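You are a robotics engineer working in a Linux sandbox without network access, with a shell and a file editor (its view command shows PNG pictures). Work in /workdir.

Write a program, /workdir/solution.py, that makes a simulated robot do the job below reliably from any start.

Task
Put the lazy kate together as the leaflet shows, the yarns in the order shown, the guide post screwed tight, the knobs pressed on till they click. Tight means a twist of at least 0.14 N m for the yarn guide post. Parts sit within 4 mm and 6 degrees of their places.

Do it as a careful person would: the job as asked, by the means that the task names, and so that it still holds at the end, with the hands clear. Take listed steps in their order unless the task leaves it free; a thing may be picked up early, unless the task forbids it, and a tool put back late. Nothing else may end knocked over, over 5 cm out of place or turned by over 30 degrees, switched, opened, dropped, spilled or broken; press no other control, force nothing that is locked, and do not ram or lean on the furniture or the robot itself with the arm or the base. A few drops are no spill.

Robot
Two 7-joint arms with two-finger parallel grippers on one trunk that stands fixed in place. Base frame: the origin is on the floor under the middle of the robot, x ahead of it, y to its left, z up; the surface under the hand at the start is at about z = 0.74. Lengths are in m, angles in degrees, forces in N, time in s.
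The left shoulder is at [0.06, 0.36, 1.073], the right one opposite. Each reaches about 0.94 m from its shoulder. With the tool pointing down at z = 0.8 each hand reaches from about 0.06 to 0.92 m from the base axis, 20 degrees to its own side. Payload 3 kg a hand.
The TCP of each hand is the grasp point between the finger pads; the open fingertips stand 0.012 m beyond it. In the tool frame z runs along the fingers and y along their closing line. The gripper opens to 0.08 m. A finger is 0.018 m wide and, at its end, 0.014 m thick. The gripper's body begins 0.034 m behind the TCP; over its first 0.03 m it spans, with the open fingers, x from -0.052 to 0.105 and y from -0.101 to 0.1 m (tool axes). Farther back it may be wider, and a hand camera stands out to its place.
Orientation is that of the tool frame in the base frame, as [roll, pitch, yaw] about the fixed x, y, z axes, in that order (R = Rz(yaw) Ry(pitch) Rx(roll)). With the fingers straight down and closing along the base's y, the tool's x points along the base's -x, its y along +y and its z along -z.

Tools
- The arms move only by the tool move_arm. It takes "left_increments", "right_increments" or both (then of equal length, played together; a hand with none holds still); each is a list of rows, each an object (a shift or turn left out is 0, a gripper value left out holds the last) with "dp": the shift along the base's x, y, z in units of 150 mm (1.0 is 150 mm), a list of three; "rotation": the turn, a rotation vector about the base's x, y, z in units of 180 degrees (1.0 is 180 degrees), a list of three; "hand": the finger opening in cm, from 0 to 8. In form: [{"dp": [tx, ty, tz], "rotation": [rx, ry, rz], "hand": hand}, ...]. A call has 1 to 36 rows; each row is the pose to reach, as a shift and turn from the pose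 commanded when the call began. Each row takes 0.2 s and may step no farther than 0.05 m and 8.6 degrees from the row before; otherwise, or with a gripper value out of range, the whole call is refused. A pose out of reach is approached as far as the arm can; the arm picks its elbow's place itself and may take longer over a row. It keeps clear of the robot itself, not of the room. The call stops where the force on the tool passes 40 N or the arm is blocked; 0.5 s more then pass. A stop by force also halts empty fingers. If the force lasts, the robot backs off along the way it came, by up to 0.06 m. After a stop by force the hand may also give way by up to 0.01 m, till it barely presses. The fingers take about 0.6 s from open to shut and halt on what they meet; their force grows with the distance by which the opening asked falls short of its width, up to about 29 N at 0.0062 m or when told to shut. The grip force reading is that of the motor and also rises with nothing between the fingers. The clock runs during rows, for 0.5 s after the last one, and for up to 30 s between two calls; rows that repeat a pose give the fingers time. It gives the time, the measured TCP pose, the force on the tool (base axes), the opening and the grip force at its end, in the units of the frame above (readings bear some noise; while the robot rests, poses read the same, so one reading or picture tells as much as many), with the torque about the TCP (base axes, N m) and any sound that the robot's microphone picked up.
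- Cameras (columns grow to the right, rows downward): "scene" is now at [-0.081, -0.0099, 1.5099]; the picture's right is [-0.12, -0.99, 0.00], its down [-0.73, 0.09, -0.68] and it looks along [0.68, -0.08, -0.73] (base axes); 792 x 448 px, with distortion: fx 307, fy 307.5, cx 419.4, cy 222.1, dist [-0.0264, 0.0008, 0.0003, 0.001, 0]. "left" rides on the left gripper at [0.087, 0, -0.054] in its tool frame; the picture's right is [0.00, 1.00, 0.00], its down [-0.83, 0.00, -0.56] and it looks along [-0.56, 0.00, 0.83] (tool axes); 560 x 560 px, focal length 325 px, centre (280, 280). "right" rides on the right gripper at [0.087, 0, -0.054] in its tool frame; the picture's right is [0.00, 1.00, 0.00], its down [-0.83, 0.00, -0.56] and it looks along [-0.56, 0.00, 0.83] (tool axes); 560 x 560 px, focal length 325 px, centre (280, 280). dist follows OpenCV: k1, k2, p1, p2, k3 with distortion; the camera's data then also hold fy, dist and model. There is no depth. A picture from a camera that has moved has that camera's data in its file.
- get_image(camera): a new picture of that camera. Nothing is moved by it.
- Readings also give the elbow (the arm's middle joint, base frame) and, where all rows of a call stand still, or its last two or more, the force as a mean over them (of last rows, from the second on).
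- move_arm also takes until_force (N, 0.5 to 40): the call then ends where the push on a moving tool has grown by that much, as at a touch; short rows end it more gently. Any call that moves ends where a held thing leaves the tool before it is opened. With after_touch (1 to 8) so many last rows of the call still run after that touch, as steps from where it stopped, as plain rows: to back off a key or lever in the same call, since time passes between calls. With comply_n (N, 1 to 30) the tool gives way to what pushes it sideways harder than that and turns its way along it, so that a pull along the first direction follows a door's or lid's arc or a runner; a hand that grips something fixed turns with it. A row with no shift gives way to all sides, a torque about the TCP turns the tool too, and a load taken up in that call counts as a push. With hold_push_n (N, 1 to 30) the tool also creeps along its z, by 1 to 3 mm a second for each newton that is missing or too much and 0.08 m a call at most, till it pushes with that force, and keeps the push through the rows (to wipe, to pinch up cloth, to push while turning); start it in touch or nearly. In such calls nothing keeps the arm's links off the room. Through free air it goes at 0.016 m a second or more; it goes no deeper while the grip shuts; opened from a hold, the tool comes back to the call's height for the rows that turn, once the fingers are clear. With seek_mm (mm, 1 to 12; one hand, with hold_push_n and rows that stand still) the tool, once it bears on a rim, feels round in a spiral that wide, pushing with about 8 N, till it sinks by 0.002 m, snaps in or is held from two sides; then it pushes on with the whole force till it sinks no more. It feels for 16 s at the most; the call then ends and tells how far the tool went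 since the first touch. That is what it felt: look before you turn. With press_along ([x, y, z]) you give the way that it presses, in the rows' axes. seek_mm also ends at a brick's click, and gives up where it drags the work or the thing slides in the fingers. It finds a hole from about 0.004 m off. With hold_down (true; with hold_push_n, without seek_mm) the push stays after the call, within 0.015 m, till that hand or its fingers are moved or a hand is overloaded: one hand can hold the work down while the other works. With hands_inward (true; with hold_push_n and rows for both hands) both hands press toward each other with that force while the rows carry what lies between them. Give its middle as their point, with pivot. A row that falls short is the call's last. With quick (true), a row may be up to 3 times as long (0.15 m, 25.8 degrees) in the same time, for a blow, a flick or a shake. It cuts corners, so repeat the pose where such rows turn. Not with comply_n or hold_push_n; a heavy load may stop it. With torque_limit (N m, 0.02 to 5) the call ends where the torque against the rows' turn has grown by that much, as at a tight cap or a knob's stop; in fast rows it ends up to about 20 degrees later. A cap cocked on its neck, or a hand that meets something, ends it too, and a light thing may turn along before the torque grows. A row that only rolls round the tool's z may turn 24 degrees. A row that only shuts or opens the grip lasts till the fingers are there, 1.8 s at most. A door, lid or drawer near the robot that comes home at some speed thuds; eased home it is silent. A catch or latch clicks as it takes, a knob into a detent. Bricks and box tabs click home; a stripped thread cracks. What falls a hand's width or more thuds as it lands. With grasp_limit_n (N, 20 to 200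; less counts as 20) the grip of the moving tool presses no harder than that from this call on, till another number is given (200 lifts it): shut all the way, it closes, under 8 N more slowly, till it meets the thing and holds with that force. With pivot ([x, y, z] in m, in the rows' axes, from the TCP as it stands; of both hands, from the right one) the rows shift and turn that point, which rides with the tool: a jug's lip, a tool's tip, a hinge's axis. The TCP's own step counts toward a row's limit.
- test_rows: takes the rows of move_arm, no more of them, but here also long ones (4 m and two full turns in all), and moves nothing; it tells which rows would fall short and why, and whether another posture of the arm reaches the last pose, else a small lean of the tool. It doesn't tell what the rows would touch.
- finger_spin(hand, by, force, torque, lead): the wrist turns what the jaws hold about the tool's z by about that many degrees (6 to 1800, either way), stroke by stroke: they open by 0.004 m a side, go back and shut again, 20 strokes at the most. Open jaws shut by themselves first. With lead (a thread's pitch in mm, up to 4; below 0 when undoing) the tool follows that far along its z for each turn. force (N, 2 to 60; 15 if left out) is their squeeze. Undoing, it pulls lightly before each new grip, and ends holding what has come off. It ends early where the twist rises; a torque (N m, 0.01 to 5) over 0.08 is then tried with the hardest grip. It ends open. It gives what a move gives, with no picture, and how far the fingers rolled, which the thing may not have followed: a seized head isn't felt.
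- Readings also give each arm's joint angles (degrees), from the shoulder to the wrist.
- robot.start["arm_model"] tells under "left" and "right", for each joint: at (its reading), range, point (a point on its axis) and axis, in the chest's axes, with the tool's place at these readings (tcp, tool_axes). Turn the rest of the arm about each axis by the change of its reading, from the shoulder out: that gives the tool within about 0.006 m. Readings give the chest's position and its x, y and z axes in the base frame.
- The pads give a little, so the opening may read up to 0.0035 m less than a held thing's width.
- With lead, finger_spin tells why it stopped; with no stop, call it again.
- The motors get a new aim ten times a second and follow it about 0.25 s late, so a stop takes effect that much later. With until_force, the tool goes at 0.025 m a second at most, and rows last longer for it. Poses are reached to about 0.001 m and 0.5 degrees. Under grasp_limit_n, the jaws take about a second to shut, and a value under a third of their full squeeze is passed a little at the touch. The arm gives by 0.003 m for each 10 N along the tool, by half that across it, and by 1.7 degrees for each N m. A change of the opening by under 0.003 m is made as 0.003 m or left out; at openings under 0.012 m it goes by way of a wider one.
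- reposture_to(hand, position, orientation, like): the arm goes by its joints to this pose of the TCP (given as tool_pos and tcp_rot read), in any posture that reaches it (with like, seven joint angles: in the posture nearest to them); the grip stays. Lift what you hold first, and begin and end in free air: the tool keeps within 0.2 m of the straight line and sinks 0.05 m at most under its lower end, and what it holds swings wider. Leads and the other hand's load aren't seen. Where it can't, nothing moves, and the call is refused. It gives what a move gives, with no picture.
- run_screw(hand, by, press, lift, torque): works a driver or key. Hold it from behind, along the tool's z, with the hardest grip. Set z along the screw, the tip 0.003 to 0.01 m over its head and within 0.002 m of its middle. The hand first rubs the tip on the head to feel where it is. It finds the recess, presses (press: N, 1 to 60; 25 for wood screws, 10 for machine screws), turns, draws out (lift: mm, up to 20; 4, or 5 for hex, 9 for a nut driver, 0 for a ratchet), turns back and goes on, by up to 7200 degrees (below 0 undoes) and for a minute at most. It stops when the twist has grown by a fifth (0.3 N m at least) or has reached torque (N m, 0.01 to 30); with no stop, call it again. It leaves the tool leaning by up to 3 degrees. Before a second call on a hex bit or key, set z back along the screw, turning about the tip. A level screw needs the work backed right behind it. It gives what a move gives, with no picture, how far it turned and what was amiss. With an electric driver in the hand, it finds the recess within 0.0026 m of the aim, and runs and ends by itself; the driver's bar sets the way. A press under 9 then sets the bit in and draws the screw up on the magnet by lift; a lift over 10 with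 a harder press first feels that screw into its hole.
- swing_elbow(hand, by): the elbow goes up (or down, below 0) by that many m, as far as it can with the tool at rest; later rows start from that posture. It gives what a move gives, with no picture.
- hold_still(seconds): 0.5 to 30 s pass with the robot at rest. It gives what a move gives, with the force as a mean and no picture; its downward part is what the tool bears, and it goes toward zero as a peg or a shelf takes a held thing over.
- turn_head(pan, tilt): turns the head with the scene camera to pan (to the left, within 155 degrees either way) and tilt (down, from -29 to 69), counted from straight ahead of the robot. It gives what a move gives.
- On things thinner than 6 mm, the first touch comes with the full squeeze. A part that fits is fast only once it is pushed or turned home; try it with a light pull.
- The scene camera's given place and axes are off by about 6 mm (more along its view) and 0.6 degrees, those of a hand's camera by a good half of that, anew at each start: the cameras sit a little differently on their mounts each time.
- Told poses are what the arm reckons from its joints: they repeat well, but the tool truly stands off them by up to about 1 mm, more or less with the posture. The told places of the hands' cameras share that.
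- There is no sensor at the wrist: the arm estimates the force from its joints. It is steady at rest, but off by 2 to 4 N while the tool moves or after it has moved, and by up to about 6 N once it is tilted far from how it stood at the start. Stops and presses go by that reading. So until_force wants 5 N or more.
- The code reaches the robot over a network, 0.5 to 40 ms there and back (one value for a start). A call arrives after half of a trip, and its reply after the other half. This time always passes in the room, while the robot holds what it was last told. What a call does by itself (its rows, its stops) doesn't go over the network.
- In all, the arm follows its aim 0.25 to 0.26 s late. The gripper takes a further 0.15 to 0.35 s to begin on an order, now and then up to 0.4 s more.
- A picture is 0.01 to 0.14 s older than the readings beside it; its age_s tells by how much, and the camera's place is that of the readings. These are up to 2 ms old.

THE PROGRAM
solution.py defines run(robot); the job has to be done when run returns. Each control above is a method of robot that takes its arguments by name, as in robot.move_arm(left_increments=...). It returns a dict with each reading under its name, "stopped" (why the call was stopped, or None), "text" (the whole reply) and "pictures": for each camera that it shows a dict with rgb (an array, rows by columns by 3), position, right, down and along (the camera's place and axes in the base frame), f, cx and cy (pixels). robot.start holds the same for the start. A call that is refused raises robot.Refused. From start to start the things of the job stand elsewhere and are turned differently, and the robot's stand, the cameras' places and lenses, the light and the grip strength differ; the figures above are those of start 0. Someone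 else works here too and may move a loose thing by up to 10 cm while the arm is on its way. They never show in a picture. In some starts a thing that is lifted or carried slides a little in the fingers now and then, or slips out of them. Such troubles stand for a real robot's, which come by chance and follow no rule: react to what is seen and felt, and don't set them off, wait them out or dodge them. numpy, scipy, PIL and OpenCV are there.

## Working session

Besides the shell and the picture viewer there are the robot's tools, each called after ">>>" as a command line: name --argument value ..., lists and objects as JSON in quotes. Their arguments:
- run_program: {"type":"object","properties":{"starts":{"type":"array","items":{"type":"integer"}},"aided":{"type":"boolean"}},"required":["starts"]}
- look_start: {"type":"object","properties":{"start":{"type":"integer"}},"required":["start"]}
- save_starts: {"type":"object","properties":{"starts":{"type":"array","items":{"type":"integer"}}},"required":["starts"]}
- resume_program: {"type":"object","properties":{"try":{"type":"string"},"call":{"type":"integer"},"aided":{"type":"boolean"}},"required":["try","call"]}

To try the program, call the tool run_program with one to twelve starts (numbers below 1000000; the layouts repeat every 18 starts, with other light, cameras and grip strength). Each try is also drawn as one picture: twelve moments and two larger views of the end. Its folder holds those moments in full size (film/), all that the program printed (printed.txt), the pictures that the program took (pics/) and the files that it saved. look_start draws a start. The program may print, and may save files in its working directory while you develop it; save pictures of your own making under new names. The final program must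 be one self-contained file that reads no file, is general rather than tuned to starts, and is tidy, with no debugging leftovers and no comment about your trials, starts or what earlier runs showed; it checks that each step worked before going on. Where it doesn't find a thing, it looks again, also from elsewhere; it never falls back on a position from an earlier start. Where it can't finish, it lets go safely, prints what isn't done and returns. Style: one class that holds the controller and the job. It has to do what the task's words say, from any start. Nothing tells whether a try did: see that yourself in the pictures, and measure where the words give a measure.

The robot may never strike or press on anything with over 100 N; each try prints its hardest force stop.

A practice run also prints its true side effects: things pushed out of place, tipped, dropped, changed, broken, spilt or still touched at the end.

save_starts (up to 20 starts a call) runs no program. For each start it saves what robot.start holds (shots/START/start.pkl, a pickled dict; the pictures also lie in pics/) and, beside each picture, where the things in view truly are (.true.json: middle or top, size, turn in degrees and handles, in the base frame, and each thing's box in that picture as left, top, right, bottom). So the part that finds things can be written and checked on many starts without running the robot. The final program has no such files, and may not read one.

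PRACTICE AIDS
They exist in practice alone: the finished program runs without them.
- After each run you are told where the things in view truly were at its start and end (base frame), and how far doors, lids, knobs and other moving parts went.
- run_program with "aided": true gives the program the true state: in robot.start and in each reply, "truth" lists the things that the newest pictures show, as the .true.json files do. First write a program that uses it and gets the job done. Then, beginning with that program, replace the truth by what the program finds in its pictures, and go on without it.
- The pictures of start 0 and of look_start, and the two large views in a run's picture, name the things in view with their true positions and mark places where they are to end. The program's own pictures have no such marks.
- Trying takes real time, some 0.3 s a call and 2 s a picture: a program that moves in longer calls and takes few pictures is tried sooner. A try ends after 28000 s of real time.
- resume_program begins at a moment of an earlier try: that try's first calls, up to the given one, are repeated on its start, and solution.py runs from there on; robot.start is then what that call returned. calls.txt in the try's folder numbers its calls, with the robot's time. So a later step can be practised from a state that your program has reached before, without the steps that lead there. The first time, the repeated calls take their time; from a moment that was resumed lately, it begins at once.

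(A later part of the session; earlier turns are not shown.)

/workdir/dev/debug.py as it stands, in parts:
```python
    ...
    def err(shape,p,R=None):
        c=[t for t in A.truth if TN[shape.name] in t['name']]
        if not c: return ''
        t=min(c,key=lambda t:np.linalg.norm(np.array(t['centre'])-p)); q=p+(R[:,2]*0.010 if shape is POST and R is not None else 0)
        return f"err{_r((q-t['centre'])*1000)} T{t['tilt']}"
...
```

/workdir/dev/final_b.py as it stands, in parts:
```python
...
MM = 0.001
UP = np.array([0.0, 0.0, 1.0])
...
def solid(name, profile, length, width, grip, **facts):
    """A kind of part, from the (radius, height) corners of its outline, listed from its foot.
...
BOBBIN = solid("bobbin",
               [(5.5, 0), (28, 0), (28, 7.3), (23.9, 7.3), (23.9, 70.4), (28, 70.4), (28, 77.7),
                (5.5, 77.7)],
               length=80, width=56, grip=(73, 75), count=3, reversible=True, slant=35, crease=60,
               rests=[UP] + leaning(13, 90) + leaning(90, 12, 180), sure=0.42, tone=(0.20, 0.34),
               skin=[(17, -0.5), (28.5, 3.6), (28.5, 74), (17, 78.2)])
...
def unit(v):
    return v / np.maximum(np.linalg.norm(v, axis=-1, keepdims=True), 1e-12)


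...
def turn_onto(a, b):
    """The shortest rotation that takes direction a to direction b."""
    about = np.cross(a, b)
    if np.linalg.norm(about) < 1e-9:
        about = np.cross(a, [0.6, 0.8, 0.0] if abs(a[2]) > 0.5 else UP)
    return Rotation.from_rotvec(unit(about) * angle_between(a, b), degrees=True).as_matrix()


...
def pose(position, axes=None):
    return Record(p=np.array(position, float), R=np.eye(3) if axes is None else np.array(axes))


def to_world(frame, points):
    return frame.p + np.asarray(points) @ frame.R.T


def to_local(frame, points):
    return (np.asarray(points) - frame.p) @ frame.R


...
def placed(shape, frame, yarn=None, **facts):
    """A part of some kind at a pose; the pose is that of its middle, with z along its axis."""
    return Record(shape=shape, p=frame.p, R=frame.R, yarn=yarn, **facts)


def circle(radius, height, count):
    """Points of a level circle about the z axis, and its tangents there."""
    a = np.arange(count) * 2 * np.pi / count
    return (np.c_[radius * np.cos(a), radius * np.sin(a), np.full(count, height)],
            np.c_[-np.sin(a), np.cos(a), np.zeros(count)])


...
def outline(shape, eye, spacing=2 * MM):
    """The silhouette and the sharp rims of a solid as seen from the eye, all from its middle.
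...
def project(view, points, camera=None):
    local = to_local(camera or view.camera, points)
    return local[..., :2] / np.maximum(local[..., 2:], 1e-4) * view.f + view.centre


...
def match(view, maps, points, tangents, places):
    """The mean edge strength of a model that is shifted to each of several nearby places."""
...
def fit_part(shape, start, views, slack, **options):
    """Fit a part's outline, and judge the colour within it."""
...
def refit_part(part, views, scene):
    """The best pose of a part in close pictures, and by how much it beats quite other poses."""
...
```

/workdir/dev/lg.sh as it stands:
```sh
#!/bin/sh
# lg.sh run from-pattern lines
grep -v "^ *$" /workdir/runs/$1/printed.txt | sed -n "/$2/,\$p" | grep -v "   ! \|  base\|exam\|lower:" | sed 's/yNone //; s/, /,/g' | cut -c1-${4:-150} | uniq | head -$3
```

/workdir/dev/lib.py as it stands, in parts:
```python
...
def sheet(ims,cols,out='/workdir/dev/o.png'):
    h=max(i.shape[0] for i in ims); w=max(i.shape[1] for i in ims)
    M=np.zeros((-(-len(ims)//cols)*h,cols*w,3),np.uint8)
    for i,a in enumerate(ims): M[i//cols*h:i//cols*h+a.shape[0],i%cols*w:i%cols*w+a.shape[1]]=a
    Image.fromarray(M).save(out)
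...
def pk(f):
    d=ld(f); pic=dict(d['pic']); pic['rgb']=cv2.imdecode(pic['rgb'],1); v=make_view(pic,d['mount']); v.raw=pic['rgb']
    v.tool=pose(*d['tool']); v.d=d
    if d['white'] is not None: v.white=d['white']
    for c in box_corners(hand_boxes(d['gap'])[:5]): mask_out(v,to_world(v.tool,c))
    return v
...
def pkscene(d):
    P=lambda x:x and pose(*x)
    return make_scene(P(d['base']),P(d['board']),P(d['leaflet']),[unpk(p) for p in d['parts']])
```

```bash
cd /workdir; for s in 217 218 219 220 221 222 223 224 225 226; do echo "== $s"; grep -A14 "CHAOS drop bobbin" runs/036_start$s/printed.txt | grep "CHAOS\|TRUTH moved.*bobbin" | cut -c1-110; done; echo; echo natural; for f in runs/0[12][0-9]_*/printed.txt runs/03[01]_*/printed.txt; do grep -H -B3 -A10 "LOST bobbin" $f | grep "CHAOS\|LOST bob\|TRUTH moved.*bobbin" | cut -c6-130; done | grep -v "^020" | head -30
```

```text
== 217
[762|95] CHAOS drop bobbin [0.557, -0.278, 0.899]
[839|106] CHAOS drop bobbin [0.754, -0.402, 0.899]
[850|106]   TRUTH moved white yarn bobbin [0.856, -0.661, 0.027] T 90 yaw 77.0
== 218
[702|88] CHAOS drop bobbin [0.668, -0.393, 0.895]
[713|88]   TRUTH moved blue yarn bobbin [0.665, -0.303, 0.775] T 90 yaw 2.0
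[840|103] CHAOS drop bobbin [0.447, -0.225, 0.9]
[918|114] CHAOS drop bobbin [0.443, -0.078, 0.9]
== 219
[723|84] CHAOS drop bobbin [0.503, -0.364, 0.881]
[807|97] CHAOS drop bobbin [0.626, -0.478, 0.91]
[820|98]   TRUTH moved white yarn bobbin [0.689, -0.504, 0.788] T 0 yaw 52.0
[824|99]   TRUTH moved white yarn bobbin [0.703, -0.509, 0.788] T 0 yaw 49.0
[901|111] CHAOS drop bobbin [0.75, -0.436, 0.909]
== 220
[740|95] CHAOS drop bobbin [0.601, -0.298, 0.881]
[749|95]   TRUTH moved blue yarn bobbin [0.666, -0.316, 0.775] T 90 yaw 73.0
== 221
[759|86] CHAOS drop bobbin [0.632, -0.542, 0.895]
[770|86]   TRUTH moved blue yarn bobbin [0.402, -0.84, 0.027] T 90 yaw -33.0
== 222
[674|86] CHAOS drop bobbin [0.747, -0.294, 0.899]
[683|86]   TRUTH moved blue yarn bobbin [0.772, -0.225, 0.768] T 89 yaw 7.0
[812|103] CHAOS drop bobbin [0.576, -0.311, 0.91]
[890|114] CHAOS drop bobbin [0.653, -0.419, 0.9]
== 223
[721|87] CHAOS drop bobbin [0.847, -0.414, 0.899]
[801|98] CHAOS drop bobbin [0.677, -0.423, 0.909]
[880|109] CHAOS drop bobbin [0.782, -0.332, 0.882]
== 224
[762|97] CHAOS drop bobbin [0.699, -0.444, 0.876]
[774|97]   TRUTH moved blue yarn bobbin [0.605, -0.429, 0.067] T 90 yaw 19.0
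== 225
[108|23] CHAOS drop bobbin [0.452, -0.215, 0.882]
[117|23]   TRUTH moved white yarn bobbin [0.451, -0.282, 0.775] T 90 yaw 0.0
[784|96] CHAOS drop bobbin [0.723, -0.257, 0.899]
[795|96]   TRUTH moved blue yarn bobbin [0.659, -0.275, 0.775] T 90 yaw 104.0
[955|115]   TRUTH moved blue yarn bobbin [0.597, -0.299, 0.788] T 0 yaw 153.0
[1020|125] CHAOS drop bobbin [0.698, -0.166, 0.9]
[1028|125]   TRUTH moved white yarn bobbin [0.671, -0.118, 0.79] T 66 yaw 56.0
== 226
[727|88] CHAOS drop bobbin [0.577, -0.487, 0.9]
[805|99] CHAOS drop bobbin [0.539, -0.325, 0.91]
[886|110] CHAOS drop bobbin [0.727, -0.439, 0.88]

natural
013_start111/printed.txt:[710|97] LOST bobbin [0.625, -0.478, 0.864] gap 0.0403
013_start115/printed.txt:[662|90] LOST bobbin [0.679, -0.423, 0.938] gap 0.0
017_start109/printed.txt:[752|102] LOST bobbin [0.751, -0.396, 0.994] gap 0.0115
017_start109/printed.txt-[756|102]   TRUTH moved white yarn bobbin [0.75, -0.402, 0.788] T 0 yaw -19.0
017_start121/printed.txt:[710|94] LOST bobbin [0.662, -0.284, 0.916] gap 0.0
017_start121/printed.txt-[714|94]   TRUTH moved white yarn bobbin [0.665, -0.287, 0.788] T 0 yaw 37.0
031_start210/printed.txt:[795|99] LOST bobbin [0.713, -0.275, 0.996] gap 0.0043
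031_start210/printed.txt-[802|99]   TRUTH moved white yarn bobbin [0.859, -0.306, 0.773] T 93 yaw -11.0
```

```bash
cd /workdir && sed -n '/^def floor_for/,/^def lying_spindles/p' src/d_find.py | head -150; grep -n "^def " src/d_find.py src/c_view.py
```

```text
def floor_for(shape, guess, scene):
    """The height under which a part's edges are hidden: an upright spindle stands in a hole."""
    sunk = shape is SPINDLE and guess.R[2, 2] > 0.9
    return floor_under(scene.slabs, guess.p) + MM if sunk else 0.0


def share_in_sight(view, part):
    points = outline(part.shape, to_local(part, view.camera.p), 4 * MM)[0]
    return in_sight(view, to_world(part, points)).mean()


def share_walled_off(scene, eye, part):
    """How much of a part the base or the rack hides from the eye."""
    points = surface(part)[::5]
    points = points[points[:, 2] > floor_under(scene.slabs, points) + 3 * MM]
    rays = points[:, None] + unit(eye - points)[:, None] * np.arange(3, 70, 4)[:, None] * MM
    return (rays[..., 2] < floor_under(scene.slabs, rays)).any(axis=1).sum() / max(len(points), 1)


def spot_parts(view, scene, shape, middle, half, allowance):
    """The parts of a kind that one picture shows around a point, besides the known ones."""
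    found = list(lying_spindles(view, scene, middle, half, allowance)) if shape is SPINDLE else []
    slack = (np.eye(3), [4 * MM, 4 * MM, 3 * MM, 8.0, 8.0, 8.0])
    for guess in scan(view, scene, shape, middle, half, 8):
        part = fit_part(shape, guess, [view], slack, reaches=(3.0, 2.0, 1.5),
                        floor=floor_for(shape, guess, scene))
        if (part.score > shape.sure - allowance and part.colour > 0.5 - allowance
                and share_in_sight(view, part) > 0.45
                and not on_leaflet(view, scene.leaflet, part.p)
                and (shape is not SPINDLE or may_stand(view, scene, part, middle))):
            found.append(part)
            mask_out(view, surface(part), 3)
    return [part for i, part in enumerate(found)
            if not any(coincide(part, other) for other in scene.parts + found[:i])]


def coincide(a, b):
    """Whether two sightings are of the same part."""
    offset = (a.p - b.p)[:2] if min(a.R[2, 2], b.R[2, 2]) > 0.9 else a.p - b.p
    return a.shape is b.shape and np.linalg.norm(offset) < a.shape.radius + 15 * MM


def hiding_walls(view, scene, part):
    """A copy of a view in which the base and the rack are marked as hidden, if a part is lower."""
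    view = hiding(view, [])
    for frame, half in scene.slabs:
        rim = to_world(frame, rectangle(half, 4 * MM)[0])
        rim = rim[to_local(view.camera, rim)[:, 2] > 30 * MM]
        if len(rim) and frame.p[2] > max(surface(part)[:, 2].max() - 3 * MM, TABLE_Z + 20 * MM):
            mask_out(view, rim, 3)
    return view


def hiding_foreground(view, scene, part):
    """A copy of a view in which all that may stand before a part is marked as hidden."""
    eye = view.camera.p
    return hiding(hiding_walls(view, scene, part),
                  [other for other in scene.parts
                   if np.linalg.norm(other.p - eye) < np.linalg.norm(part.p - eye)])


def is_gone(view, scene, part):
    """Whether a picture has a clear sight of a known part's place, and doesn't show it there."""
    view = hiding_foreground(view, scene, part)
    if (part.shape is SPINDLE or np.linalg.norm(part.p - view.camera.p) > 0.55
            or share_walled_off(scene, view.camera.p, part) > 0.1
            or share_in_sight(view, part) < 0.7):
        return False
    slack = (np.eye(3), [4 * MM, 4 * MM, 3 * MM, 8.0, 8.0, 8.0])
    fit = fit_part(part.shape, part, [view], slack, reaches=(5.0, 3.0, 2.0, 1.5))
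    return fit.score * np.sqrt(fit.colour) < 0.13


def may_stand(view, scene, spindle, middle):
    """Any two lines, or a hole seen from above, look like an upright spindle.

    So it has to show from the side, and to stand in a hole or where it is being looked for.
    """
    return (angle_between(spindle.R[:, 2], view.camera.p - spindle.p) > 15
            and (in_hole(scene, spindle.p) or np.linalg.norm((spindle.p - middle)[:2]) < 60 * MM))


def racked_spindles(board):
    """A spindle in each slot of the rack.

    They are too thin to be sure of from afar. So each slot is taken to hold one, which the hands
    keep clear of, until a close look shows otherwise.
    """
    middles = to_world(board, RACK_SLOTS + (SPINDLE.length / 2 - BUSH_DEPTH) * UP)
    return [placed(SPINDLE, pose(middle), score=0.0) for middle in middles]


def lying_spindles(view, scene, middle, half, allowance):
src/d_find.py:4:def edge_maps(view):
src/d_find.py:14:def match(view, maps, points, tangents, places):
src/d_find.py:25:def search_grid(view, middle, half):
src/d_find.py:33:def find_flat(view, edges, guess, half, yaws):
src/d_find.py:45:def fit_flat(views, edges, start, give):
src/d_find.py:50:def fit_bush(views, middle):
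src/d_find.py:56:def tone_at(view, points):
src/d_find.py:62:def likeness(view, shape, points):
src/d_find.py:68:def seen_skin(part, rings, view):
src/d_find.py:73:def read_yarns(view, leaflet):
src/d_find.py:82:def yarn_of(bobbin, views, yarns):
src/d_find.py:91:def in_hole(scene, points):
src/d_find.py:96:def scan(view, scene, shape, middle, half, most):
src/d_find.py:125:def fit_part(shape, start, views, slack, **options):
src/d_find.py:136:def fit_eyelet(post, views):
src/d_find.py:145:def on_leaflet(view, leaflet, point):
src/d_find.py:152:def floor_for(shape, guess, scene):
src/d_find.py:158:def share_in_sight(view, part):
src/d_find.py:163:def share_walled_off(scene, eye, part):
src/d_find.py:171:def spot_parts(view, scene, shape, middle, half, allowance):
src/d_find.py:188:def coincide(a, b):
src/d_find.py:194:def hiding_walls(view, scene, part):
src/d_find.py:205:def hiding_foreground(view, scene, part):
src/d_find.py:213:def is_gone(view, scene, part):
src/d_find.py:225:def may_stand(view, scene, spindle, middle):
src/d_find.py:234:def racked_spindles(board):
src/d_find.py:244:def lying_spindles(view, scene, middle, half, allowance):
src/d_find.py:276:def bore_is_up(knob, views):
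src/d_find.py:286:def shoulder_lead(spindle, views):
src/d_find.py:297:def settled(part, views, scene):
src/d_find.py:307:def refit_lying_spindle(part, views, scene):
src/d_find.py:340:def guesses_for(part, view, scene):
src/d_find.py:354:def refit_part(part, views, scene):
src/d_find.py:378:def fit_held(held, views):
src/d_find.py:413:def fit_tip(views, base, seat):
src/c_view.py:4:def remounted(told, mount):
src/c_view.py:9:def make_view(picture, mount):
src/c_view.py:27:def project(view, points, camera=None):
src/c_view.py:32:def on_level(view, pixels, z):
src/c_view.py:38:def sample(image, pixels, outside=0.0):
src/c_view.py:48:def in_sight(view, points):
src/c_view.py:53:def image_edges(view, points, tangents):
src/c_view.py:60:def edge_strength(view, pixels, normals):
src/c_view.py:69:def fit_edges(edges_of, start, views, slack, reaches=(5.0, 3.0, 2.0, 1.5, 1.5), prior=None,
src/c_view.py:119:def level_grid(middle, half, z, cell):
src/c_view.py:125:def peaks(score, floor, size, most):
src/c_view.py:131:def calibrate(views, pixels, base):
src/c_view.py:144:def mask_out(view, points, margin=5):
src/c_view.py:151:def carried(hand, view):
src/c_view.py:156:def hiding(view, parts):
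```

```bash
cd /workdir && sed -n '1,150p' src/d_find.py | sed -n '14,32p;56,150p'; sed -n '297,306p;340,377p' src/d_find.py; cat dev/show.py; dev/lg.sh 036_start220 "CHAOS drop bobbin" 16 170; dev/lg.sh 036_start225 "1020|125. CHAOS" 12 170
```

```text
def match(view, maps, points, tangents, places):
    """The mean edge strength of a model that is shifted to each of several nearby places."""
    normals = image_edges(view, places.mean(axis=0) + points, tangents)[1]
    direction = np.round(np.arctan2(normals[:, 1], normals[:, 0]) * 8 / np.pi).astype(int) % 8
    local = np.float32(to_local(view.camera, places))[:, None] + np.float32(points @ view.camera.R)
    scale = view.f / np.maximum(local[..., 2], 1e-4)
    u, v = (np.clip(local[..., i] * scale + (view.centre[i] + 1.5), 0, maps.shape[2 - i] - 1)
            for i in (0, 1))
    return maps[direction, v.astype(int), u.astype(int)].mean(axis=1)


def search_grid(view, middle, half):
    """A level grid about a point that is fine enough for this picture, and its tiles."""
    cell = 2.3 * np.linalg.norm(view.camera.p - middle) / view.f
    grid = level_grid(middle, half, middle[2], cell)
    corners = product(range(0, grid.shape[0], 50), range(0, grid.shape[1], 50))
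    return grid, cell, [np.s_[i:i + 50, j:j + 50] for i, j in corners]


def tone_at(view, points):
    """The colour at these points as log red/green and log green/blue, against the grey board."""
    logs = np.log(sample(view.rgb, project(view, points)) + 1.0)
    return logs[..., :2] - logs[..., 1:] - view.white


def likeness(view, shape, points):
    """From 0 to 1, how well the colours at these points suit a kind of part."""
    miss = (tone_at(view, points) - shape.tone) / [0.07, 0.04 + 0.16 * shape.tone[1]]
    return np.exp(-0.5 * (miss ** 2).sum(axis=-1))


def seen_skin(part, rings, view):
    points = to_world(part, facing(part.shape, rings, to_local(part, view.camera.p)))
    return points[in_sight(view, points)]


def read_yarns(view, leaflet):
    """The colours of the yarns in the leaflet's picture of the finished kate, or None."""
    patch = level_grid((0, 0), (4 * MM, 3 * MM), 0.0, MM).reshape(-1, 3)
    points = to_world(leaflet, LEAFLET_YARNS[:, None] + patch)
    tones = np.median(tone_at(view, points), axis=1)
    distinct = min(np.linalg.norm(a - b) for a, b in combinations(tones, 2)) > 0.25
    return tones if distinct and in_sight(view, points).all() else None


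def yarn_of(bobbin, views, yarns):
    """Which of the leaflet's yarns is on a bobbin; None if too little of it shows."""
    rings = [(24.4, h) for h in range(14, 66, 6)]
    tones = np.vstack([tone_at(view, seen_skin(bobbin, rings, view)) for view in views])
    if len(tones) < 8:
        return None
    return int(np.linalg.norm(yarns - np.median(tones, axis=0), axis=1).argmin())


def in_hole(scene, points):
    offsets = np.asarray(points)[..., None, :2] - scene.holes[:, :2]
    return np.linalg.norm(offsets, axis=-1).min(axis=-1) < 12 * MM


def scan(view, scene, shape, middle, half, most):
    """The poses at rest around a point in which a kind of part suits the picture best."""
    maps, (grid, cell, tiles) = edge_maps(view), search_grid(view, middle, half)
    grid[..., 2] = floor_under(scene.slabs, grid)
    if shape is SPINDLE:
        grid[..., 2] -= BUSH_DEPTH * in_hole(scene, grid)
    scores = np.zeros((len(shape.rests),) + grid.shape[:2])
    for tile, (axis, score) in product(tiles, zip(shape.rests, scores)):
        axes, lift = turn_onto(UP, axis), drop_of(shape, axis)
        places = grid[tile] + lift * UP
        eye = (view.camera.p - places.mean(axis=(0, 1))) @ axes
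        weight = in_sight(view, places).astype(float)
        if weight.any() and shape.skin:
            skin = facing(shape, shape.skin, eye) @ axes.T
            skin = skin[::len(skin) // 8 + 1]
            colours = likeness(view, shape, places[:, :, None] + skin)
            weight *= colours.sum(axis=2) / max(len(skin), 1)
        worth = weight > 0.25
        if worth.any():
            points, tangents = (e @ axes.T for e in outline(shape, eye, 4 * MM))
            keep = points[:, 2] > -lift - MM
            score[tile][worth] = (match(view, maps, points[keep], tangents[keep], places[worth])
                                  * weight[worth] ** 0.3)
    spots = peaks(scores.max(axis=0), 0.3, int(20 * MM / cell) | 1, most)
    axes = [shape.rests[scores[:, i, j].argmax()] for i, j in spots]
    return [pose(grid[spot] + drop_of(shape, axis) * UP, turn_onto(UP, axis))
            for spot, axis in zip(spots, axes)]


def fit_part(shape, start, views, slack, **options):
    """Fit a part's outline, and judge the colour within it."""
    fit = fit_edges(lambda eye: outline(shape, eye), start, views, slack, **options)
    part = placed(shape, fit, score=fit.score, colour=1.0)
    if shape.skin:
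        colours = np.concatenate([likeness(view, shape, seen_skin(part, shape.skin, view))
                                  for view in views])
        part.colour = colours.sum() / max(len(colours), 1)
    return part


def fit_eyelet(post, views):
    """The post's axes, turned about its own axis so that x lies in the plane of the eyelet."""
    slack = (post.R, [0.2 * MM, 0.2 * MM, 0.5 * MM, 0.2, 0.2, 10.0])
    fits = [fit_edges(eyelet_outline, pose(post.p, post.R @ turn("z", spin)), views, slack,
                      (4.0, 2.0, 1.5)) for spin in range(0, 180, 10)]
    x = max(fits, key=lambda fit: fit.score).R[:, 0]
    return post.R @ turn("z", heading(x @ post.R))


def on_leaflet(view, leaflet, point):
    """Whether a point would be hidden by the leaflet, so that what shows there is only printed."""
    eye, spot = to_local(leaflet, [view.camera.p, point])
    crossing = eye + (spot - eye) * eye[2] / (eye[2] - spot[2])
    return spot[2] < 0 < eye[2] and (np.abs(crossing[:2]) < LEAFLET_HALF).all()

def settled(part, views, scene):
    """A part fitted anew, standing or lying level on what is under it."""
    shape, axis = part.shape, at_rest(part.R[:, 2])
    height = floor_under(scene.slabs, part.p) + drop_of(shape, axis)
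    slack = (np.eye(3), [4 * MM, 4 * MM, 0.3 * MM, 0.3, 0.3, 12.0])
    fit = fit_part(shape, pose([*part.p[:2], height], turn_onto(UP, axis)), views, slack)
    fit.merit = fit.score
    return fit


def guesses_for(part, view, scene):
    """Poses in which a part may truly lie that was seen from afar."""
    shape = part.shape
    guesses = [part] + scan(view, scene, shape, part.p, (25 * MM, 25 * MM), 2)
    if shape is KNOB or (shape.reversible and part.R[2, 2] > 0.5):
        return guesses + [pose(part.p, turn_onto(UP, rest)) for rest in shape.rests
                          if shape is KNOB or rest[2] > 0.5]
    if shape is SPINDLE and in_hole(scene, part.p):
        foot = min(scene.holes, key=lambda hole: np.linalg.norm(hole - part.p)) - BUSH_DEPTH * UP
        return guesses + [pose(foot + lean * shape.length / 2, turn_onto(UP, lean))
                          for lean in leaning(2.5, 90) + leaning(5, 45)]
    return guesses + [pose(g.p, g.R @ turn("x", 180)) for g in guesses if g.R[2, 2] < 0.5]


def refit_part(part, views, scene):
    """The best pose of a part in close pictures, and by how much it beats quite other poses."""
    shape = part.shape
    if shape is SPINDLE and part.R[2, 2] < 0.9:
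        return refit_lying_spindle(part, views, scene)
    slack = (np.eye(3), [6 * MM, 6 * MM, 5 * MM, 12.0, 12.0, 12.0])
    fits = [fit_part(shape, guess, views, slack, reaches=(8.0, 5.0, 3.0, 2.0, 1.5, 1.5),
                     floor=floor_for(shape, guess, scene))
            for guess in guesses_for(part, views[0], scene)]
    if shape is KNOB:
        bore_up = bore_is_up(max(fits, key=lambda fit: fit.score), views)
        fits = [fit for fit in fits if (fit.R[2, 2] < -0.5) == bore_up] or fits
    for fit in fits:        # away from a rim, a part that doesn't rest level is less likely
        on_rim = np.linalg.norm(surface(fit)[:, None] - scene.rims, axis=2).min() < 6 * MM
        fit.merit = fit.score - (0.08 if on_rim else 0.18)
    if shape is not SPINDLE:
        fits += [settled(fit, views, scene) for fit in fits]
    best = max(fits, key=lambda fit: fit.merit)
    alike = (np.abs if shape.reversible else np.array)([fit.R[:, 2] @ best.R[:, 2] for fit in fits])
    if shape.reversible and best.R[2, 2] < 0:
        best.R = best.R @ turn("x", 180)
    return best, best.merit - max([-1.0] + [fit.merit for fit, a in zip(fits, alike) if a < 0.8])


exec(open('/workdir/dev/lib.py').read())
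# show.py size run:pic[:x,y,z,half] ...
S=int(sys.argv[1]); ims=[]
for a in sys.argv[2:]:
    p=a.split(':'); v=pk(glob.glob(f'/workdir/runs/*{p[0]}')[-1]+f'/v{int(p[1]):03d}.pk'); im=v.raw
    if len(p)>2:
        q=list(map(float,p[2].split(','))); c=project(v,np.array(q[:3])); s=S/(2*q[3]); im=cv2.warpAffine(im,np.array([[s,0,S/2-s*c[0]],[0,s,S/2-s*c[1]]]),(S,S),flags=cv2.INTER_CUBIC)
    else: im=cv2.resize(im,(S,S),interpolation=cv2.INTER_AREA)
    ims.append(txt(im.copy(),':'.join(p[:2])))
sheet(ims,max(1,1280//S))
[740|95] CHAOS drop bobbin [0.601,-0.298,0.881]
[744|95] LOST bobbin [0.601,-0.298,0.882] gap 0.0
Setback: the bobbin has slipped out of the fingers
[749|95]   TRUTH moved blue yarn bobbin [0.666,-0.316,0.775] T 90 yaw 73.0
[749|96]   spot bobbin [0.6646,-0.3151,0.7746] ax[-0.96,0.28,0.03] s0.48/0.84 err[-1.4,0.9,-0.4] T90
[761|98]   refit 2 bobbin [0.6647,-0.3159,0.7754] ax[-0.96,0.28,0.0] s0.21/0.84 err[-1.3,0.1,0.4] T90 lead 1.21
Setback: the bobbin isn't where it was seen
[784|102]   spot bobbin [0.6673,-0.3151,0.7746] ax[-0.95,0.31,0.04] s0.44/0.87 err[1.3,0.9,-0.4] T90
[861|113]   spot bobbin [0.6655,-0.3133,0.7734] ax[-0.96,0.28,0.03] s0.49/0.69 err[-0.5,2.7,-1.6] T90
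[879|116]   spot bobbin [0.667,-0.3151,0.7744] ax[-0.95,0.31,0.04] s0.43/0.87 err[1.0,0.9,-0.6] T90
[955|127]   spot bobbin [0.6652,-0.3139,0.7737] ax[-0.96,0.28,0.02] s0.50/0.70 err[-0.8,2.1,-1.3] T90
Setback: no right bobbin is found
[973|130]   spot bobbin [0.6669,-0.3152,0.7749] ax[-0.95,0.31,0.04] s0.43/0.85 err[0.9,0.8,-0.1] T90
[978|131]   spot bobbin [0.6645,-0.3151,0.7756] ax[-0.96,0.28,0.06] s0.41/0.87 err[-1.5,0.9,0.6] T90
[999|134]   spot bobbin [0.703,0.269,0.7768] ax[1.0,-0.01,0.05] s0.36/0.72 err[201.0,446.0,-11.2] T0
[999|134]   spot bobbin [0.703,0.3249,0.7765] ax[1.0,-0.01,0.05] s0.38/0.61 err[201.0,501.9,-11.5] T0
[1020|125] CHAOS drop bobbin [0.698,-0.166,0.9]
[1024|125] LOST bobbin [0.698,-0.166,0.9] gap 0.0
Setback: the bobbin has slipped out of the fingers
[1028|125]   TRUTH moved white yarn bobbin [0.671,-0.118,0.79] T 66 yaw 56.0
Setback: no middle bobbin is found
[1253|161]   spot bobbin [0.7051,0.2309,0.7767] ax[1.0,0.0,0.04] s0.36/0.67 err[34.1,348.9,-13.3] T66
[1253|161]   spot bobbin [0.705,0.2768,0.7763] ax[1.0,0.0,0.04] s0.38/0.60 err[34.0,394.8,-13.7] T66
[1264|163]   refit 2 bobbin [0.7019,0.2284,0.7762] ax[-1.0,0.0,0.0] s0.11/0.25 err[30.9,346.4,-13.8] T66 lead 1.11
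Setback: the bobbin isn't where it was seen
[1277|166]   refit 2 bobbin [0.7064,0.2782,0.7762] ax[1.0,-0.01,0.0] s0.09/0.44 err[35.4,396.2,-13.8] T66 lead 1.09
Setback: the bobbin isn't where it was seen
[1359|179]   spot bobbin [0.7052,0.2211,0.7765] ax[1.0,0.0,0.04] s0.36/0.66 err[34.2,339.1,-13.5] T66
```

```bash
cd /workdir && python3 dev/show.py 420 036_start220:96:0.666,-0.316,0.775,110 036_start220:97 036_start220:98 036_start225:126:0.671,-0.118,0.79,110 036_start225:127:0.671,-0.118,0.79,110 036_start225:128:0.671,-0.118,0.79,110; sed -n 60,118p src/c_view.py; sed -n 144,161p src/c_view.py
```

```text
def edge_strength(view, pixels, normals):
    """How well the picture shows an edge with these normals at these pixels, from 0 to 1."""
    gx, gy = sample(view.gx, pixels), sample(view.gy, pixels)
    across = ((gx * normals[..., :1] + gy * normals[..., 1:]) ** 2).sum(axis=-1)
    along = (gx * gx + gy * gy).sum(axis=-1) - across
    size = np.sqrt(np.maximum(across - 2.0 * along, 0.0))
    return size / (size + 0.035)


def fit_edges(edges_of, start, views, slack, reaches=(5.0, 3.0, 2.0, 1.5, 1.5), prior=None,
              floor=-np.inf):
    """Move a model until its edges lie on those of the pictures.

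    edges_of(eye) gives the model's edges in its own frame. slack is how far it may be expected to
    be from the prior pose: along, then about, the columns of slack's frame (m and degrees).
    Edges lower than floor are taken as hidden.
    """
    prior = prior or start
    now = pose(start.p, start.R)
    frame, spread = slack
    both = np.kron(np.eye(2), frame)
    stiffness = both @ np.diag(np.r_[spread[:3], np.radians(spread[3:])] ** -2.0) @ both.T
    for reach in reaches:
        rows, gaps, weights = [np.zeros((0, 6))], [np.zeros(0)], [np.zeros(0)]
        for view in views:
            points, tangents = edges_of(to_local(now, view.camera.p))
            points, tangents = to_world(now, points), tangents @ now.R.T
            seen = in_sight(view, points) & (points[:, 2] > floor)
            points, tangents = points[seen], tangents[seen]
            pixels, normals = image_edges(view, points, tangents)
            offsets = np.arange(-1.6 * reach - 0.5, 1.6 * reach + 0.6, 0.5)
            strength = edge_strength(view, pixels[:, None] + offsets[:, None] * normals[:, None],
                                     normals[:, None])
            left, middle, right = strength[:, :-2], strength[:, 1:-1], strength[:, 2:]
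            merit = middle * np.exp(-0.5 * (offsets[1:-1] / reach) ** 2)
            merit[(middle < left) | (middle < right)] = 0.0
            best = (np.arange(len(points)), merit.argmax(axis=1))
            bend = np.maximum(2 * middle[best] - left[best] - right[best], 1e-6)
            gaps.append(offsets[1:-1][best[1]]
                        + np.clip(0.25 * (right[best] - left[best]) / bend, -0.25, 0.25))
            weights.append(np.where(merit[best] > 0, middle[best], 0.0) ** 2)
            local = to_local(view.camera, points)
            pull = np.c_[normals, -(normals * local[:, :2]).sum(axis=1) / local[:, 2]]
            pull = pull @ view.camera.R.T * view.f / local[:, 2:]
            rows.append(np.c_[pull, np.cross(points - now.p, pull)])
        rows, gaps, weights = np.vstack(rows), np.concatenate(gaps), np.concatenate(weights)
        astray = np.r_[now.p - prior.p, Rotation.from_matrix(now.R @ prior.R.T).as_rotvec()]
        step = np.zeros(6)
        for scale in np.geomspace(reach, max(0.6, reach / 3), 4):
            trust = weights / (1 + ((gaps - rows @ step) / scale) ** 2) ** 2
            step = np.linalg.solve(rows.T * trust @ rows + stiffness,
                                   rows.T @ (trust * gaps) - stiffness @ astray)
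        now = pose(now.p + step[:3], Rotation.from_rotvec(step[3:]).as_matrix() @ now.R)
    now.count = len(gaps)
    agreement = np.sqrt(weights) * np.exp(-0.5 * ((gaps - rows @ step) / 0.7) ** 2)
    now.score = agreement.sum() / max(len(gaps), 15)
    return now


def mask_out(view, points, margin=5):
    """Mark the picture of a convex thing as hidden."""
    hull = cv2.convexHull(np.clip(project(view, points), -5000, 5000).round().astype(np.int32))
    cv2.fillConvexPoly(view.free, hull, 0.0)
    cv2.polylines(view.free, [hull], True, 0.0, margin)


def carried(hand, view):
    """The part in a hand, if there is one, where it was when a picture was taken."""
    return [placed(hand.held.shape, compose(view.tool, hand.held))] if hand.held else []


def hiding(view, parts):
    """A copy of a view in which these parts are marked as hidden."""
    view = Record(**{**vars(view), "free": view.free.copy()})
    for part in parts:
        mask_out(view, surface(part), 3)
    return view
```

View /workdir/dev/o.png

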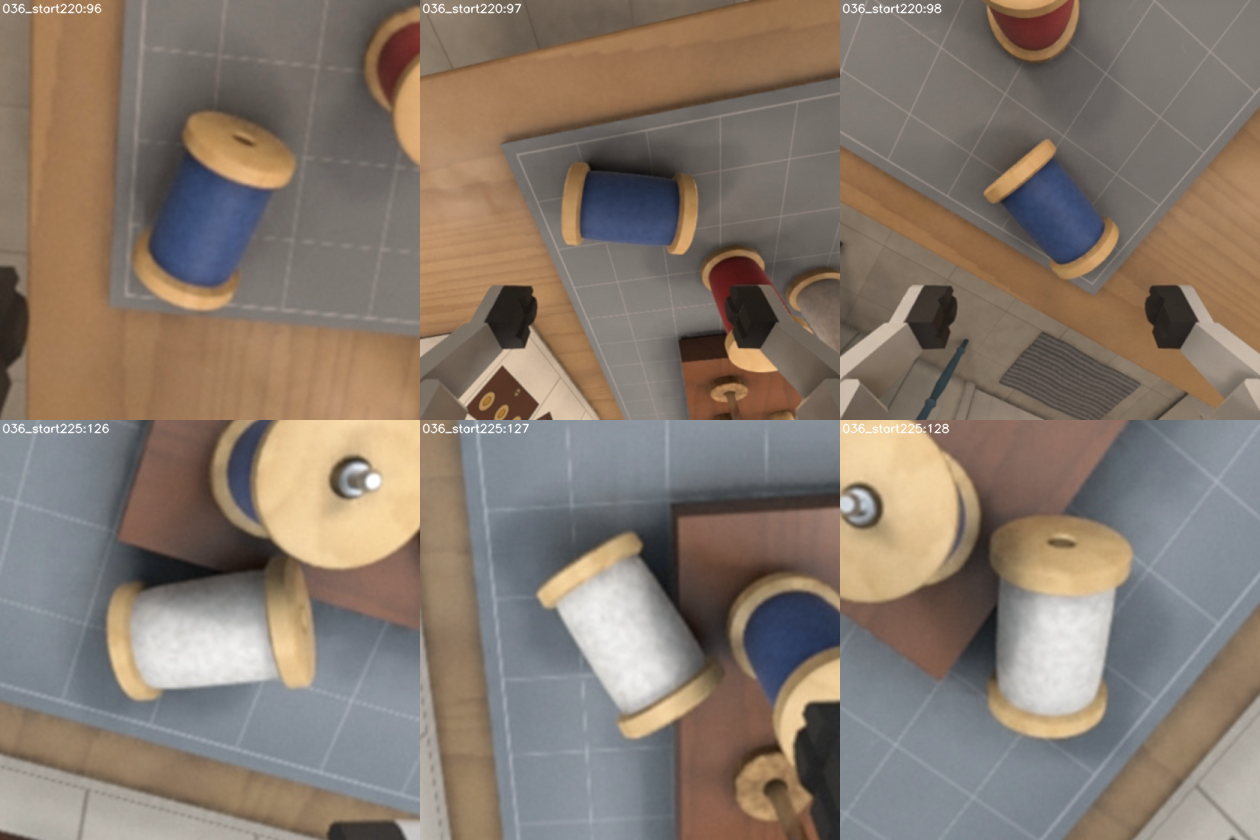

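```bash
cd /workdir && cat dev/lib.py | cut -c1-220; cat > dev/ov.py <<'E'
exec(open('/workdir/dev/lib.py').read())
def V(run,n): return pk(glob.glob(f'/workdir/runs/*{run}')[-1]+f'/v{n:03d}.pk')
def over(v,part,S=620,half=None,col=(0,255,0)):
    c=project(v,part.p); half=half or 1.15*max(part.shape.length,2*part.shape.radius)*.62*v.f/np.linalg.norm(v.camera.p-part.p); s=S/(2*half)
    im=cv2.warpAffine(v.raw,np.array([[s,0,S/2-s*c[0]],[0,s,S/2-s*c[1]]]),(S,S),flags=cv2.INTER_CUBIC).copy()
    P=to_world(part,outline(part.shape,to_local(part,v.camera.p))[0])
    for q in (project(v,P)-c)*s+S/2: cv2.circle(im,tuple(int(round(x)) for x in q),1,col,-1)
    return im
def ds(p): return f"{p.shape.name} {np.round(p.p,4)} ax{np.round(p.R[:,2],2)} s{getattr(p,'score',0):.2f}/{getattr(p,'colour',0):.2f}"
E
cat > dev/t20.py <<'E'
exec(open('/workdir/dev/ov.py').read())
vs=[V('036_start220',n) for n in (97,98)]; sc=pkscene(vs[0].d)
part=[p for p in sc.parts if p.shape is BOBBIN and abs(p.R[2,2])<.5][0]
best,lead=refit_part(part,vs,sc); print(ds(best),lead)
sheet([over(v,best) for v in vs],2)
E
python3 dev/t20.py
```

```text
import pickle,glob,sys,os,json
src=''.join(open(f).read() for f in sorted(glob.glob('/workdir/src/*.py')))
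exec(compile(src,'solution','exec'))
from PIL import Image
KINDS=dict(post=POST,spindle=SPINDLE,pad=PAD,bobbin=BOBBIN,knob=KNOB)
ST=[0,1,2,3,5,6,9,11,12,13,14,16]
def D(s): return f'/workdir/runs/010_start{s}/'
def ld(f): return pickle.load(open(f,'rb'))
def mounts(s): return ld(D(s)+'mount.pk')
def vw(f,mount):
    d=ld(f); v=make_view(d['pic'],mount); v.raw=d['pic']['rgb']; v.last=d['last']; return v
def draw(view,edges_of,ps,size=200,half=None,col=(0,255,0)):
    pts,_=edges_of(to_local(ps,view.camera.p)); pts=to_world(ps,pts); uv=project(view,pts)
    c=(uv.max(0)+uv.min(0))/2; half=half or (uv.max(0)-uv.min(0)).max()*0.65
    s=size/(2*half); M=np.array([[s,0,size/2-s*c[0]],[0,s,size/2-s*c[1]]])
    im=cv2.warpAffine(view.raw,M,(size,size),flags=cv2.INTER_CUBIC)
    for q,ok in zip(uv@M[:,:2].T+M[:,2],in_sight(view,pts)):
        if ok: cv2.circle(im,(int(round(q[0]*4)),int(round(q[1]*4))),2,col,-1,cv2.LINE_8,2)
    return im
def txt(im,t,y=12): cv2.putText(im,t,(2,y),0,0.38,(255,255,255),1,cv2.LINE_AA); return im
def sheet(ims,cols,out='/workdir/dev/o.png'):
    h=max(i.shape[0] for i in ims); w=max(i.shape[1] for i in ims)
    M=np.zeros((-(-len(ims)//cols)*h,cols*w,3),np.uint8)
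    for i,a in enumerate(ims): M[i//cols*h:i//cols*h+a.shape[0],i%cols*w:i%cols*w+a.shape[1]]=a
    Image.fromarray(M).save(out)
def vwm(f,M):
    d=ld(f); h=d.get('hand') or ('left' if '_left' in f else 'right'); v=vw(f,M[h]); l=v.last
    v.tool=pose(l[h+'_tool_pos'],Rotation.from_euler('xyz',l[h+'_tcp_rot'],degrees=True).as_matrix())
    for c in box_corners(hand_boxes(l[h+'_finger_gap'])[:5]): mask_out(v,to_world(v.tool,c))
    return v
NAME={'steel':'spindle','cork':'pad','end':'knob','yarn':'post','red':'bobbin','blue':'bobbin','white':'bobbin'}
def truth_pose(t,b):
    c=np.array(t['centre']); k=NAME[t['name'].split()[0]]; tl=np.radians(t['tilt'])
    if k=='post': a=t['yaw']-90
    elif t['tilt']==90: a=t.get('ax',0)
    else:
        d=c[:2]-b[:2]-[0.02,0]; a=(0 if d[0]>0 else 180) if abs(d[0])-0.155>abs(d[1])-0.4 else (90 if d[1]>0 else -90)
    ax=np.array([np.sin(tl)*np.cos(np.radians(a)),np.sin(tl)*np.sin(np.radians(a)),np.cos(tl)])
    return k,pose(c-(ax*0.010 if k=="post" else 0),turn_onto(UP,ax))
def near_sets(s):
    al=ld(D(s)+'all.pkl'); b=np.array([t for t in al if 'base' in t['name']][0]['centre']); M=mounts(s)
    for h,sg in(('right',-1),('left',1)):
        parts=[t for t in al if not any(w in t['name'] for w in('base','board','leaflet')) and (t['centre'][1]-b[1]>0.03)==(sg>0)]
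        for i,t in enumerate(parts):
            f=D(s)+f"near_{h}_{t['name'].split()[0]}_{i}_"
            if os.path.exists(f+'a.pkl'): yield (t,)+truth_pose(t,b)+([f+'a.pkl',f+'b.pkl'],M)
def scene(s):
    al=ld(D(s)+'all.pkl'); b=np.array([t for t in al if 'base' in t['name']][0]['centre'])
    base=pose([b[0],b[1],.7775]); board=pose([b[0]+.02,b[1],.748])
    slabs=[(board,BOARD_HALF),(base,BASE_HALF),(pose(to_world(board,RACK_SLOTS[1])),RACK_HALF)]
    parts=[truth_pose(t,b)+(t,) for t in al if not any(w in t['name'] for w in('base','board','leaflet'))]
    M=mounts(s); W={}
    for h in ('left','right'):
        v=vwm(D(s)+f'sur_{h}_1.pkl',M); g=level_grid(board.p,BOARD_HALF,.748,.005).reshape(-1,3); g=g[in_sight(v,g)&(floor_under(slabs,g)<.75)]
        W[h]=np.median(tone_at(v,g),0)
    def V(n):
        v=vwm(n if '/' in n else D(s)+n+'.pkl',M); v.white=W['left' if '_left' in n else 'right']; return v
    return Record(base=base,board=board,slabs=slabs,parts=parts,V=V,al=al,b=b)
def pk(f):
    d=ld(f); pic=dict(d['pic']); pic['rgb']=cv2.imdecode(pic['rgb'],1); v=make_view(pic,d['mount']); v.raw=pic['rgb']
    v.tool=pose(*d['tool']); v.d=d
    if d['white'] is not None: v.white=d['white']
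    for c in box_corners(hand_boxes(d['gap'])[:5]): mask_out(v,to_world(v.tool,c))
    return v
SH={s.name:s for s in KINDS.values()}
def unpk(p): return p and placed(SH[p['shape']],pose(p['p'],p['R']),p['yarn'])
def pkscene(d):
    P=lambda x:x and pose(*x)
    return make_scene(P(d['base']),P(d['board']),P(d['leaflet']),[unpk(p) for p in d['parts']])
bobbin [ 0.6647 -0.3159  0.7754] ax[-0.96  0.28  0.  ] s0.21/0.84 1.2117342371737878
```

View /workdir/dev/o.png

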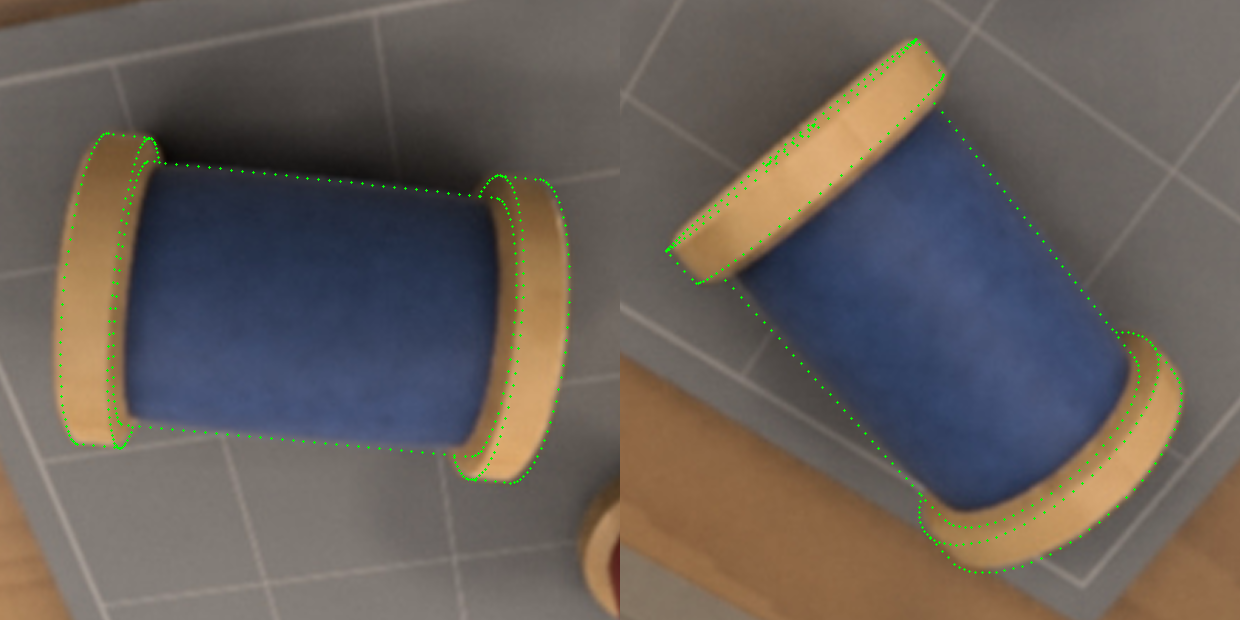

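```bash
cd /workdir && cat > dev/t21.py <<'E'
exec(open('/workdir/dev/ov.py').read())
import re
def bob(yr,fl=7.3,H=77.7,R=28):
    f={k:v for k,v in vars(BOBBIN).items() if k in('count','reversible','slant','crease','rests','sure','tone','skin')}
    return solid('bobbin',[(5.5,0),(R,0),(R,fl),(yr,fl),(yr,H-fl),(R,H-fl),(R,H),(5.5,H)],80,56,(73,75),**f)
def cases(runs):
    for run in runs:
        for l in open(run+'/printed.txt'):
            m=re.match(r'\[\d+\|(\d+)\]   refit (\d) bobbin (\[.*?\]) ax(\[.*?\]) s([\d.]+)/.*err(\[.*?\]) T(\d+)',l)
            if m and np.abs(eval(m[6])).max()<5:
                n=int(m[1]); vs=[pk(f'{run}/v{k:03d}.pk') for k in range(n-int(m[2])+1,n+1)]
                p=np.array(eval(m[3])); t=min([t for t in vs[-1].d['truth'] if 'bobbin' in t['name']],key=lambda t:np.linalg.norm(t['centre']-p))
                yield run[-12:],t['name'].split()[0],placed(BOBBIN,pose(p,turn_onto(UP,unit(np.array(eval(m[4])))))),vs,float(m[5]),int(m[7])
if __name__=='__main__':
    slack=(np.eye(3),[2*MM]*3+[3.]*3); Rs=np.arange(20,26.6,.5); SH_=[bob(r) for r in Rs]
    for run,name,part,vs,s,T in cases(sorted(glob.glob('/workdir/runs/036_start*'))):
        sc=[fit_part(sh,part,vs,slack,reaches=(2.,1.5)).score for sh in SH_]
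        print(run,name,T,s,Rs[np.argmax(sc)],round(max(sc),2))
E
python3 dev/t21.py | sort -k2,2 | awk '{printf "%s %s T%s %s r%s %s | ", substr($1,10),$2,$3,$4,$5,$6} END{print ""}'
```

```text
217 blue T0 0.53 r23.5 0.56 | 217 blue T0 0.55 r23.5 0.59 | 217 blue T0 0.56 r23.5 0.59 | 218 blue T16 0.52 r23.5 0.53 | 218 blue T180 0.57 r23.5 0.6 | 218 blue T90 0.37 r24.0 0.43 | 219 blue T0 0.56 r23.5 0.58 | 219 blue T0 0.57 r23.5 0.58 | 220 blue T0 0.48 r22.0 0.52 | 220 blue T90 0.21 r23.5 0.31 | 220 blue T90 0.27 r24.0 0.32 | 220 blue T90 0.28 r23.0 0.31 | 221 blue T14 0.57 r23.5 0.57 | 222 blue T0 0.58 r23.5 0.6 | 222 blue T180 0.57 r23.5 0.59 | 222 blue T89 0.44 r24.0 0.44 | 223 blue T0 0.47 r23.5 0.5 | 223 blue T0 0.49 r23.5 0.51 | 224 blue T13 0.56 r23.5 0.57 | 225 blue T0 0.5 r22.0 0.54 | 225 blue T0 0.53 r22.0 0.56 | 225 blue T90 0.33 r23.5 0.37 | 226 blue T0 0.58 r23.5 0.6 | 226 blue T0 0.58 r23.5 0.6 | 217 red T0 0.56 r22.5 0.57 | 218 red T0 0.53 r23.5 0.54 | 218 red T0 0.54 r23.5 0.56 | 218 red T0 0.56 r23.5 0.58 | 219 red T0 0.57 r23.5 0.58 | 219 red T0 0.57 r23.5 0.58 | 219 red T0 0.59 r23.5 0.6 | 220 red T0 0.54 r22.0 0.57 | 221 red T0 0.61 r23.5 0.62 | 222 red T0 0.58 r23.5 0.6 | 222 red T0 0.59 r23.5 0.6 | 222 red T0 0.6 r23.5 0.61 | 223 red T0 0.45 r23.5 0.46 | 223 red T0 0.55 r23.5 0.57 | 223 red T0 0.59 r23.5 0.61 | 224 red T0 0.58 r23.5 0.59 | 225 red T0 0.6 r23.5 0.62 | 226 red T0 0.58 r23.5 0.59 | 226 red T0 0.58 r23.5 0.59 | 226 red T0 0.58 r23.5 0.6 | 217 white T0 0.41 r24.0 0.4 | 218 white T0 0.54 r24.0 0.55 | 218 white T0 0.55 r22.5 0.55 | 218 white T0 0.56 r24.0 0.55 | 219 white T0 0.58 r24.0 0.58 | 219 white T0 0.59 r22.5 0.59 | 220 white T0 0.45 r22.5 0.48 | 221 white T15 0.52 r24.0 0.52 | 222 white T0 0.59 r22.5 0.59 | 222 white T0 0.59 r22.5 0.59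 | 222 white T0 0.6 r22.5 0.61 | 223 white T0 0.54 r22.5 0.55 | 223 white T0 0.55 r22.5 0.56 | 223 white T0 0.56 r22.5 0.57 | 224 white T0 0.57 r22.5 0.57 | 225 white T0 0.51 r22.5 0.51 | 225 white T0 0.53 r22.5 0.53 | 225 white T90 0.38 r24.0 0.39 | 226 white T0 0.61 r22.5 0.62 | 226 white T0 0.61 r22.5 0.62 | 226 white T0 0.61 r22.5 0.62 | 
```

```bash
cd /workdir && cat > dev/t22.py <<'E'
exec(open('/workdir/dev/t21.py').read().split("if __name__")[0])
C=list(cases(sorted(glob.glob('/workdir/runs/036_start*'))))
L=[c for c in C if 80<c[5]<100]; U=[c for c in C if c[5]==0][::4]; print(len(L),len(U))
def bob2(yr,gap,H,R,c,ci):
    f={k:v for k,v in vars(BOBBIN).items() if k in('count','reversible','slant','crease','rests','sure','tone','skin')}
    fl=(H-gap)/2
    half=[(5.5,0)]+([(R-c,0),(R,c)] if c else [(R,0)])+([(R,fl-ci),(R-ci,fl)] if ci else [(R,fl)])+[(yr,fl)]
    return solid('bobbin',half+[(r,H-h) for r,h in half[::-1]],80,56,(73,75),**f)
slack=(np.eye(3),[2*MM]*3+[3.]*3)
def ev(x,S): 
    sh=bob2(*x); return np.mean([fit_part(sh,c[2],c[3],slack,reaches=(3.,2.,1.5,1.5)).score for c in S])
for x in ([23.9,63.1,77.7,28,0,0],[22.2,63.1,79,27.6,0,0],[22.2,63.1,80,28,1.5,0],[22.2,63.1,80,28,1.5,1.5]):
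    f=lambda x:ev(x,L)+.5*ev(x,U); best=f(x); print('start',x,round(ev(x,L),3),round(ev(x,U),3))
    for step in (.8,.4,.2):
        for rep in range(2):
            for i in range(6):
                if not x[i]: continue
                for d in (step,-step):
                    y=list(x); y[i]=round(y[i]+d,2)
                    if y[i]>0 and (v:=f(y))>best: best,x=v,y; break
    print('  ->',x,round(ev(x,L),3),round(ev(x,U),3),flush=True)
E
time python3 dev/t22.py
```

```text
7 13
start [23.9, 63.1, 77.7, 28, 0, 0] 0.368 0.555
  -> [23.9, 63.1, 78.5, 28, 0, 0] 0.383 0.542
start [22.2, 63.1, 79, 27.6, 0, 0] 0.302 0.442
  -> [23.8, 63.3, 79.0, 28.0, 0, 0] 0.386 0.532
start [22.2, 63.1, 80, 28, 1.5, 0] 0.338 0.53
  -> [23.8, 62.9, 80.2, 28, 1.5, 0] 0.44 0.541
start [22.2, 63.1, 80, 28, 1.5, 1.5] 0.296 0.467
  -> [23.8, 63.7, 79.8, 28, 1.1, 0.1] 0.442 0.536
real	2m2.366s
user	1m48.671s
sys	0m1.602s
```

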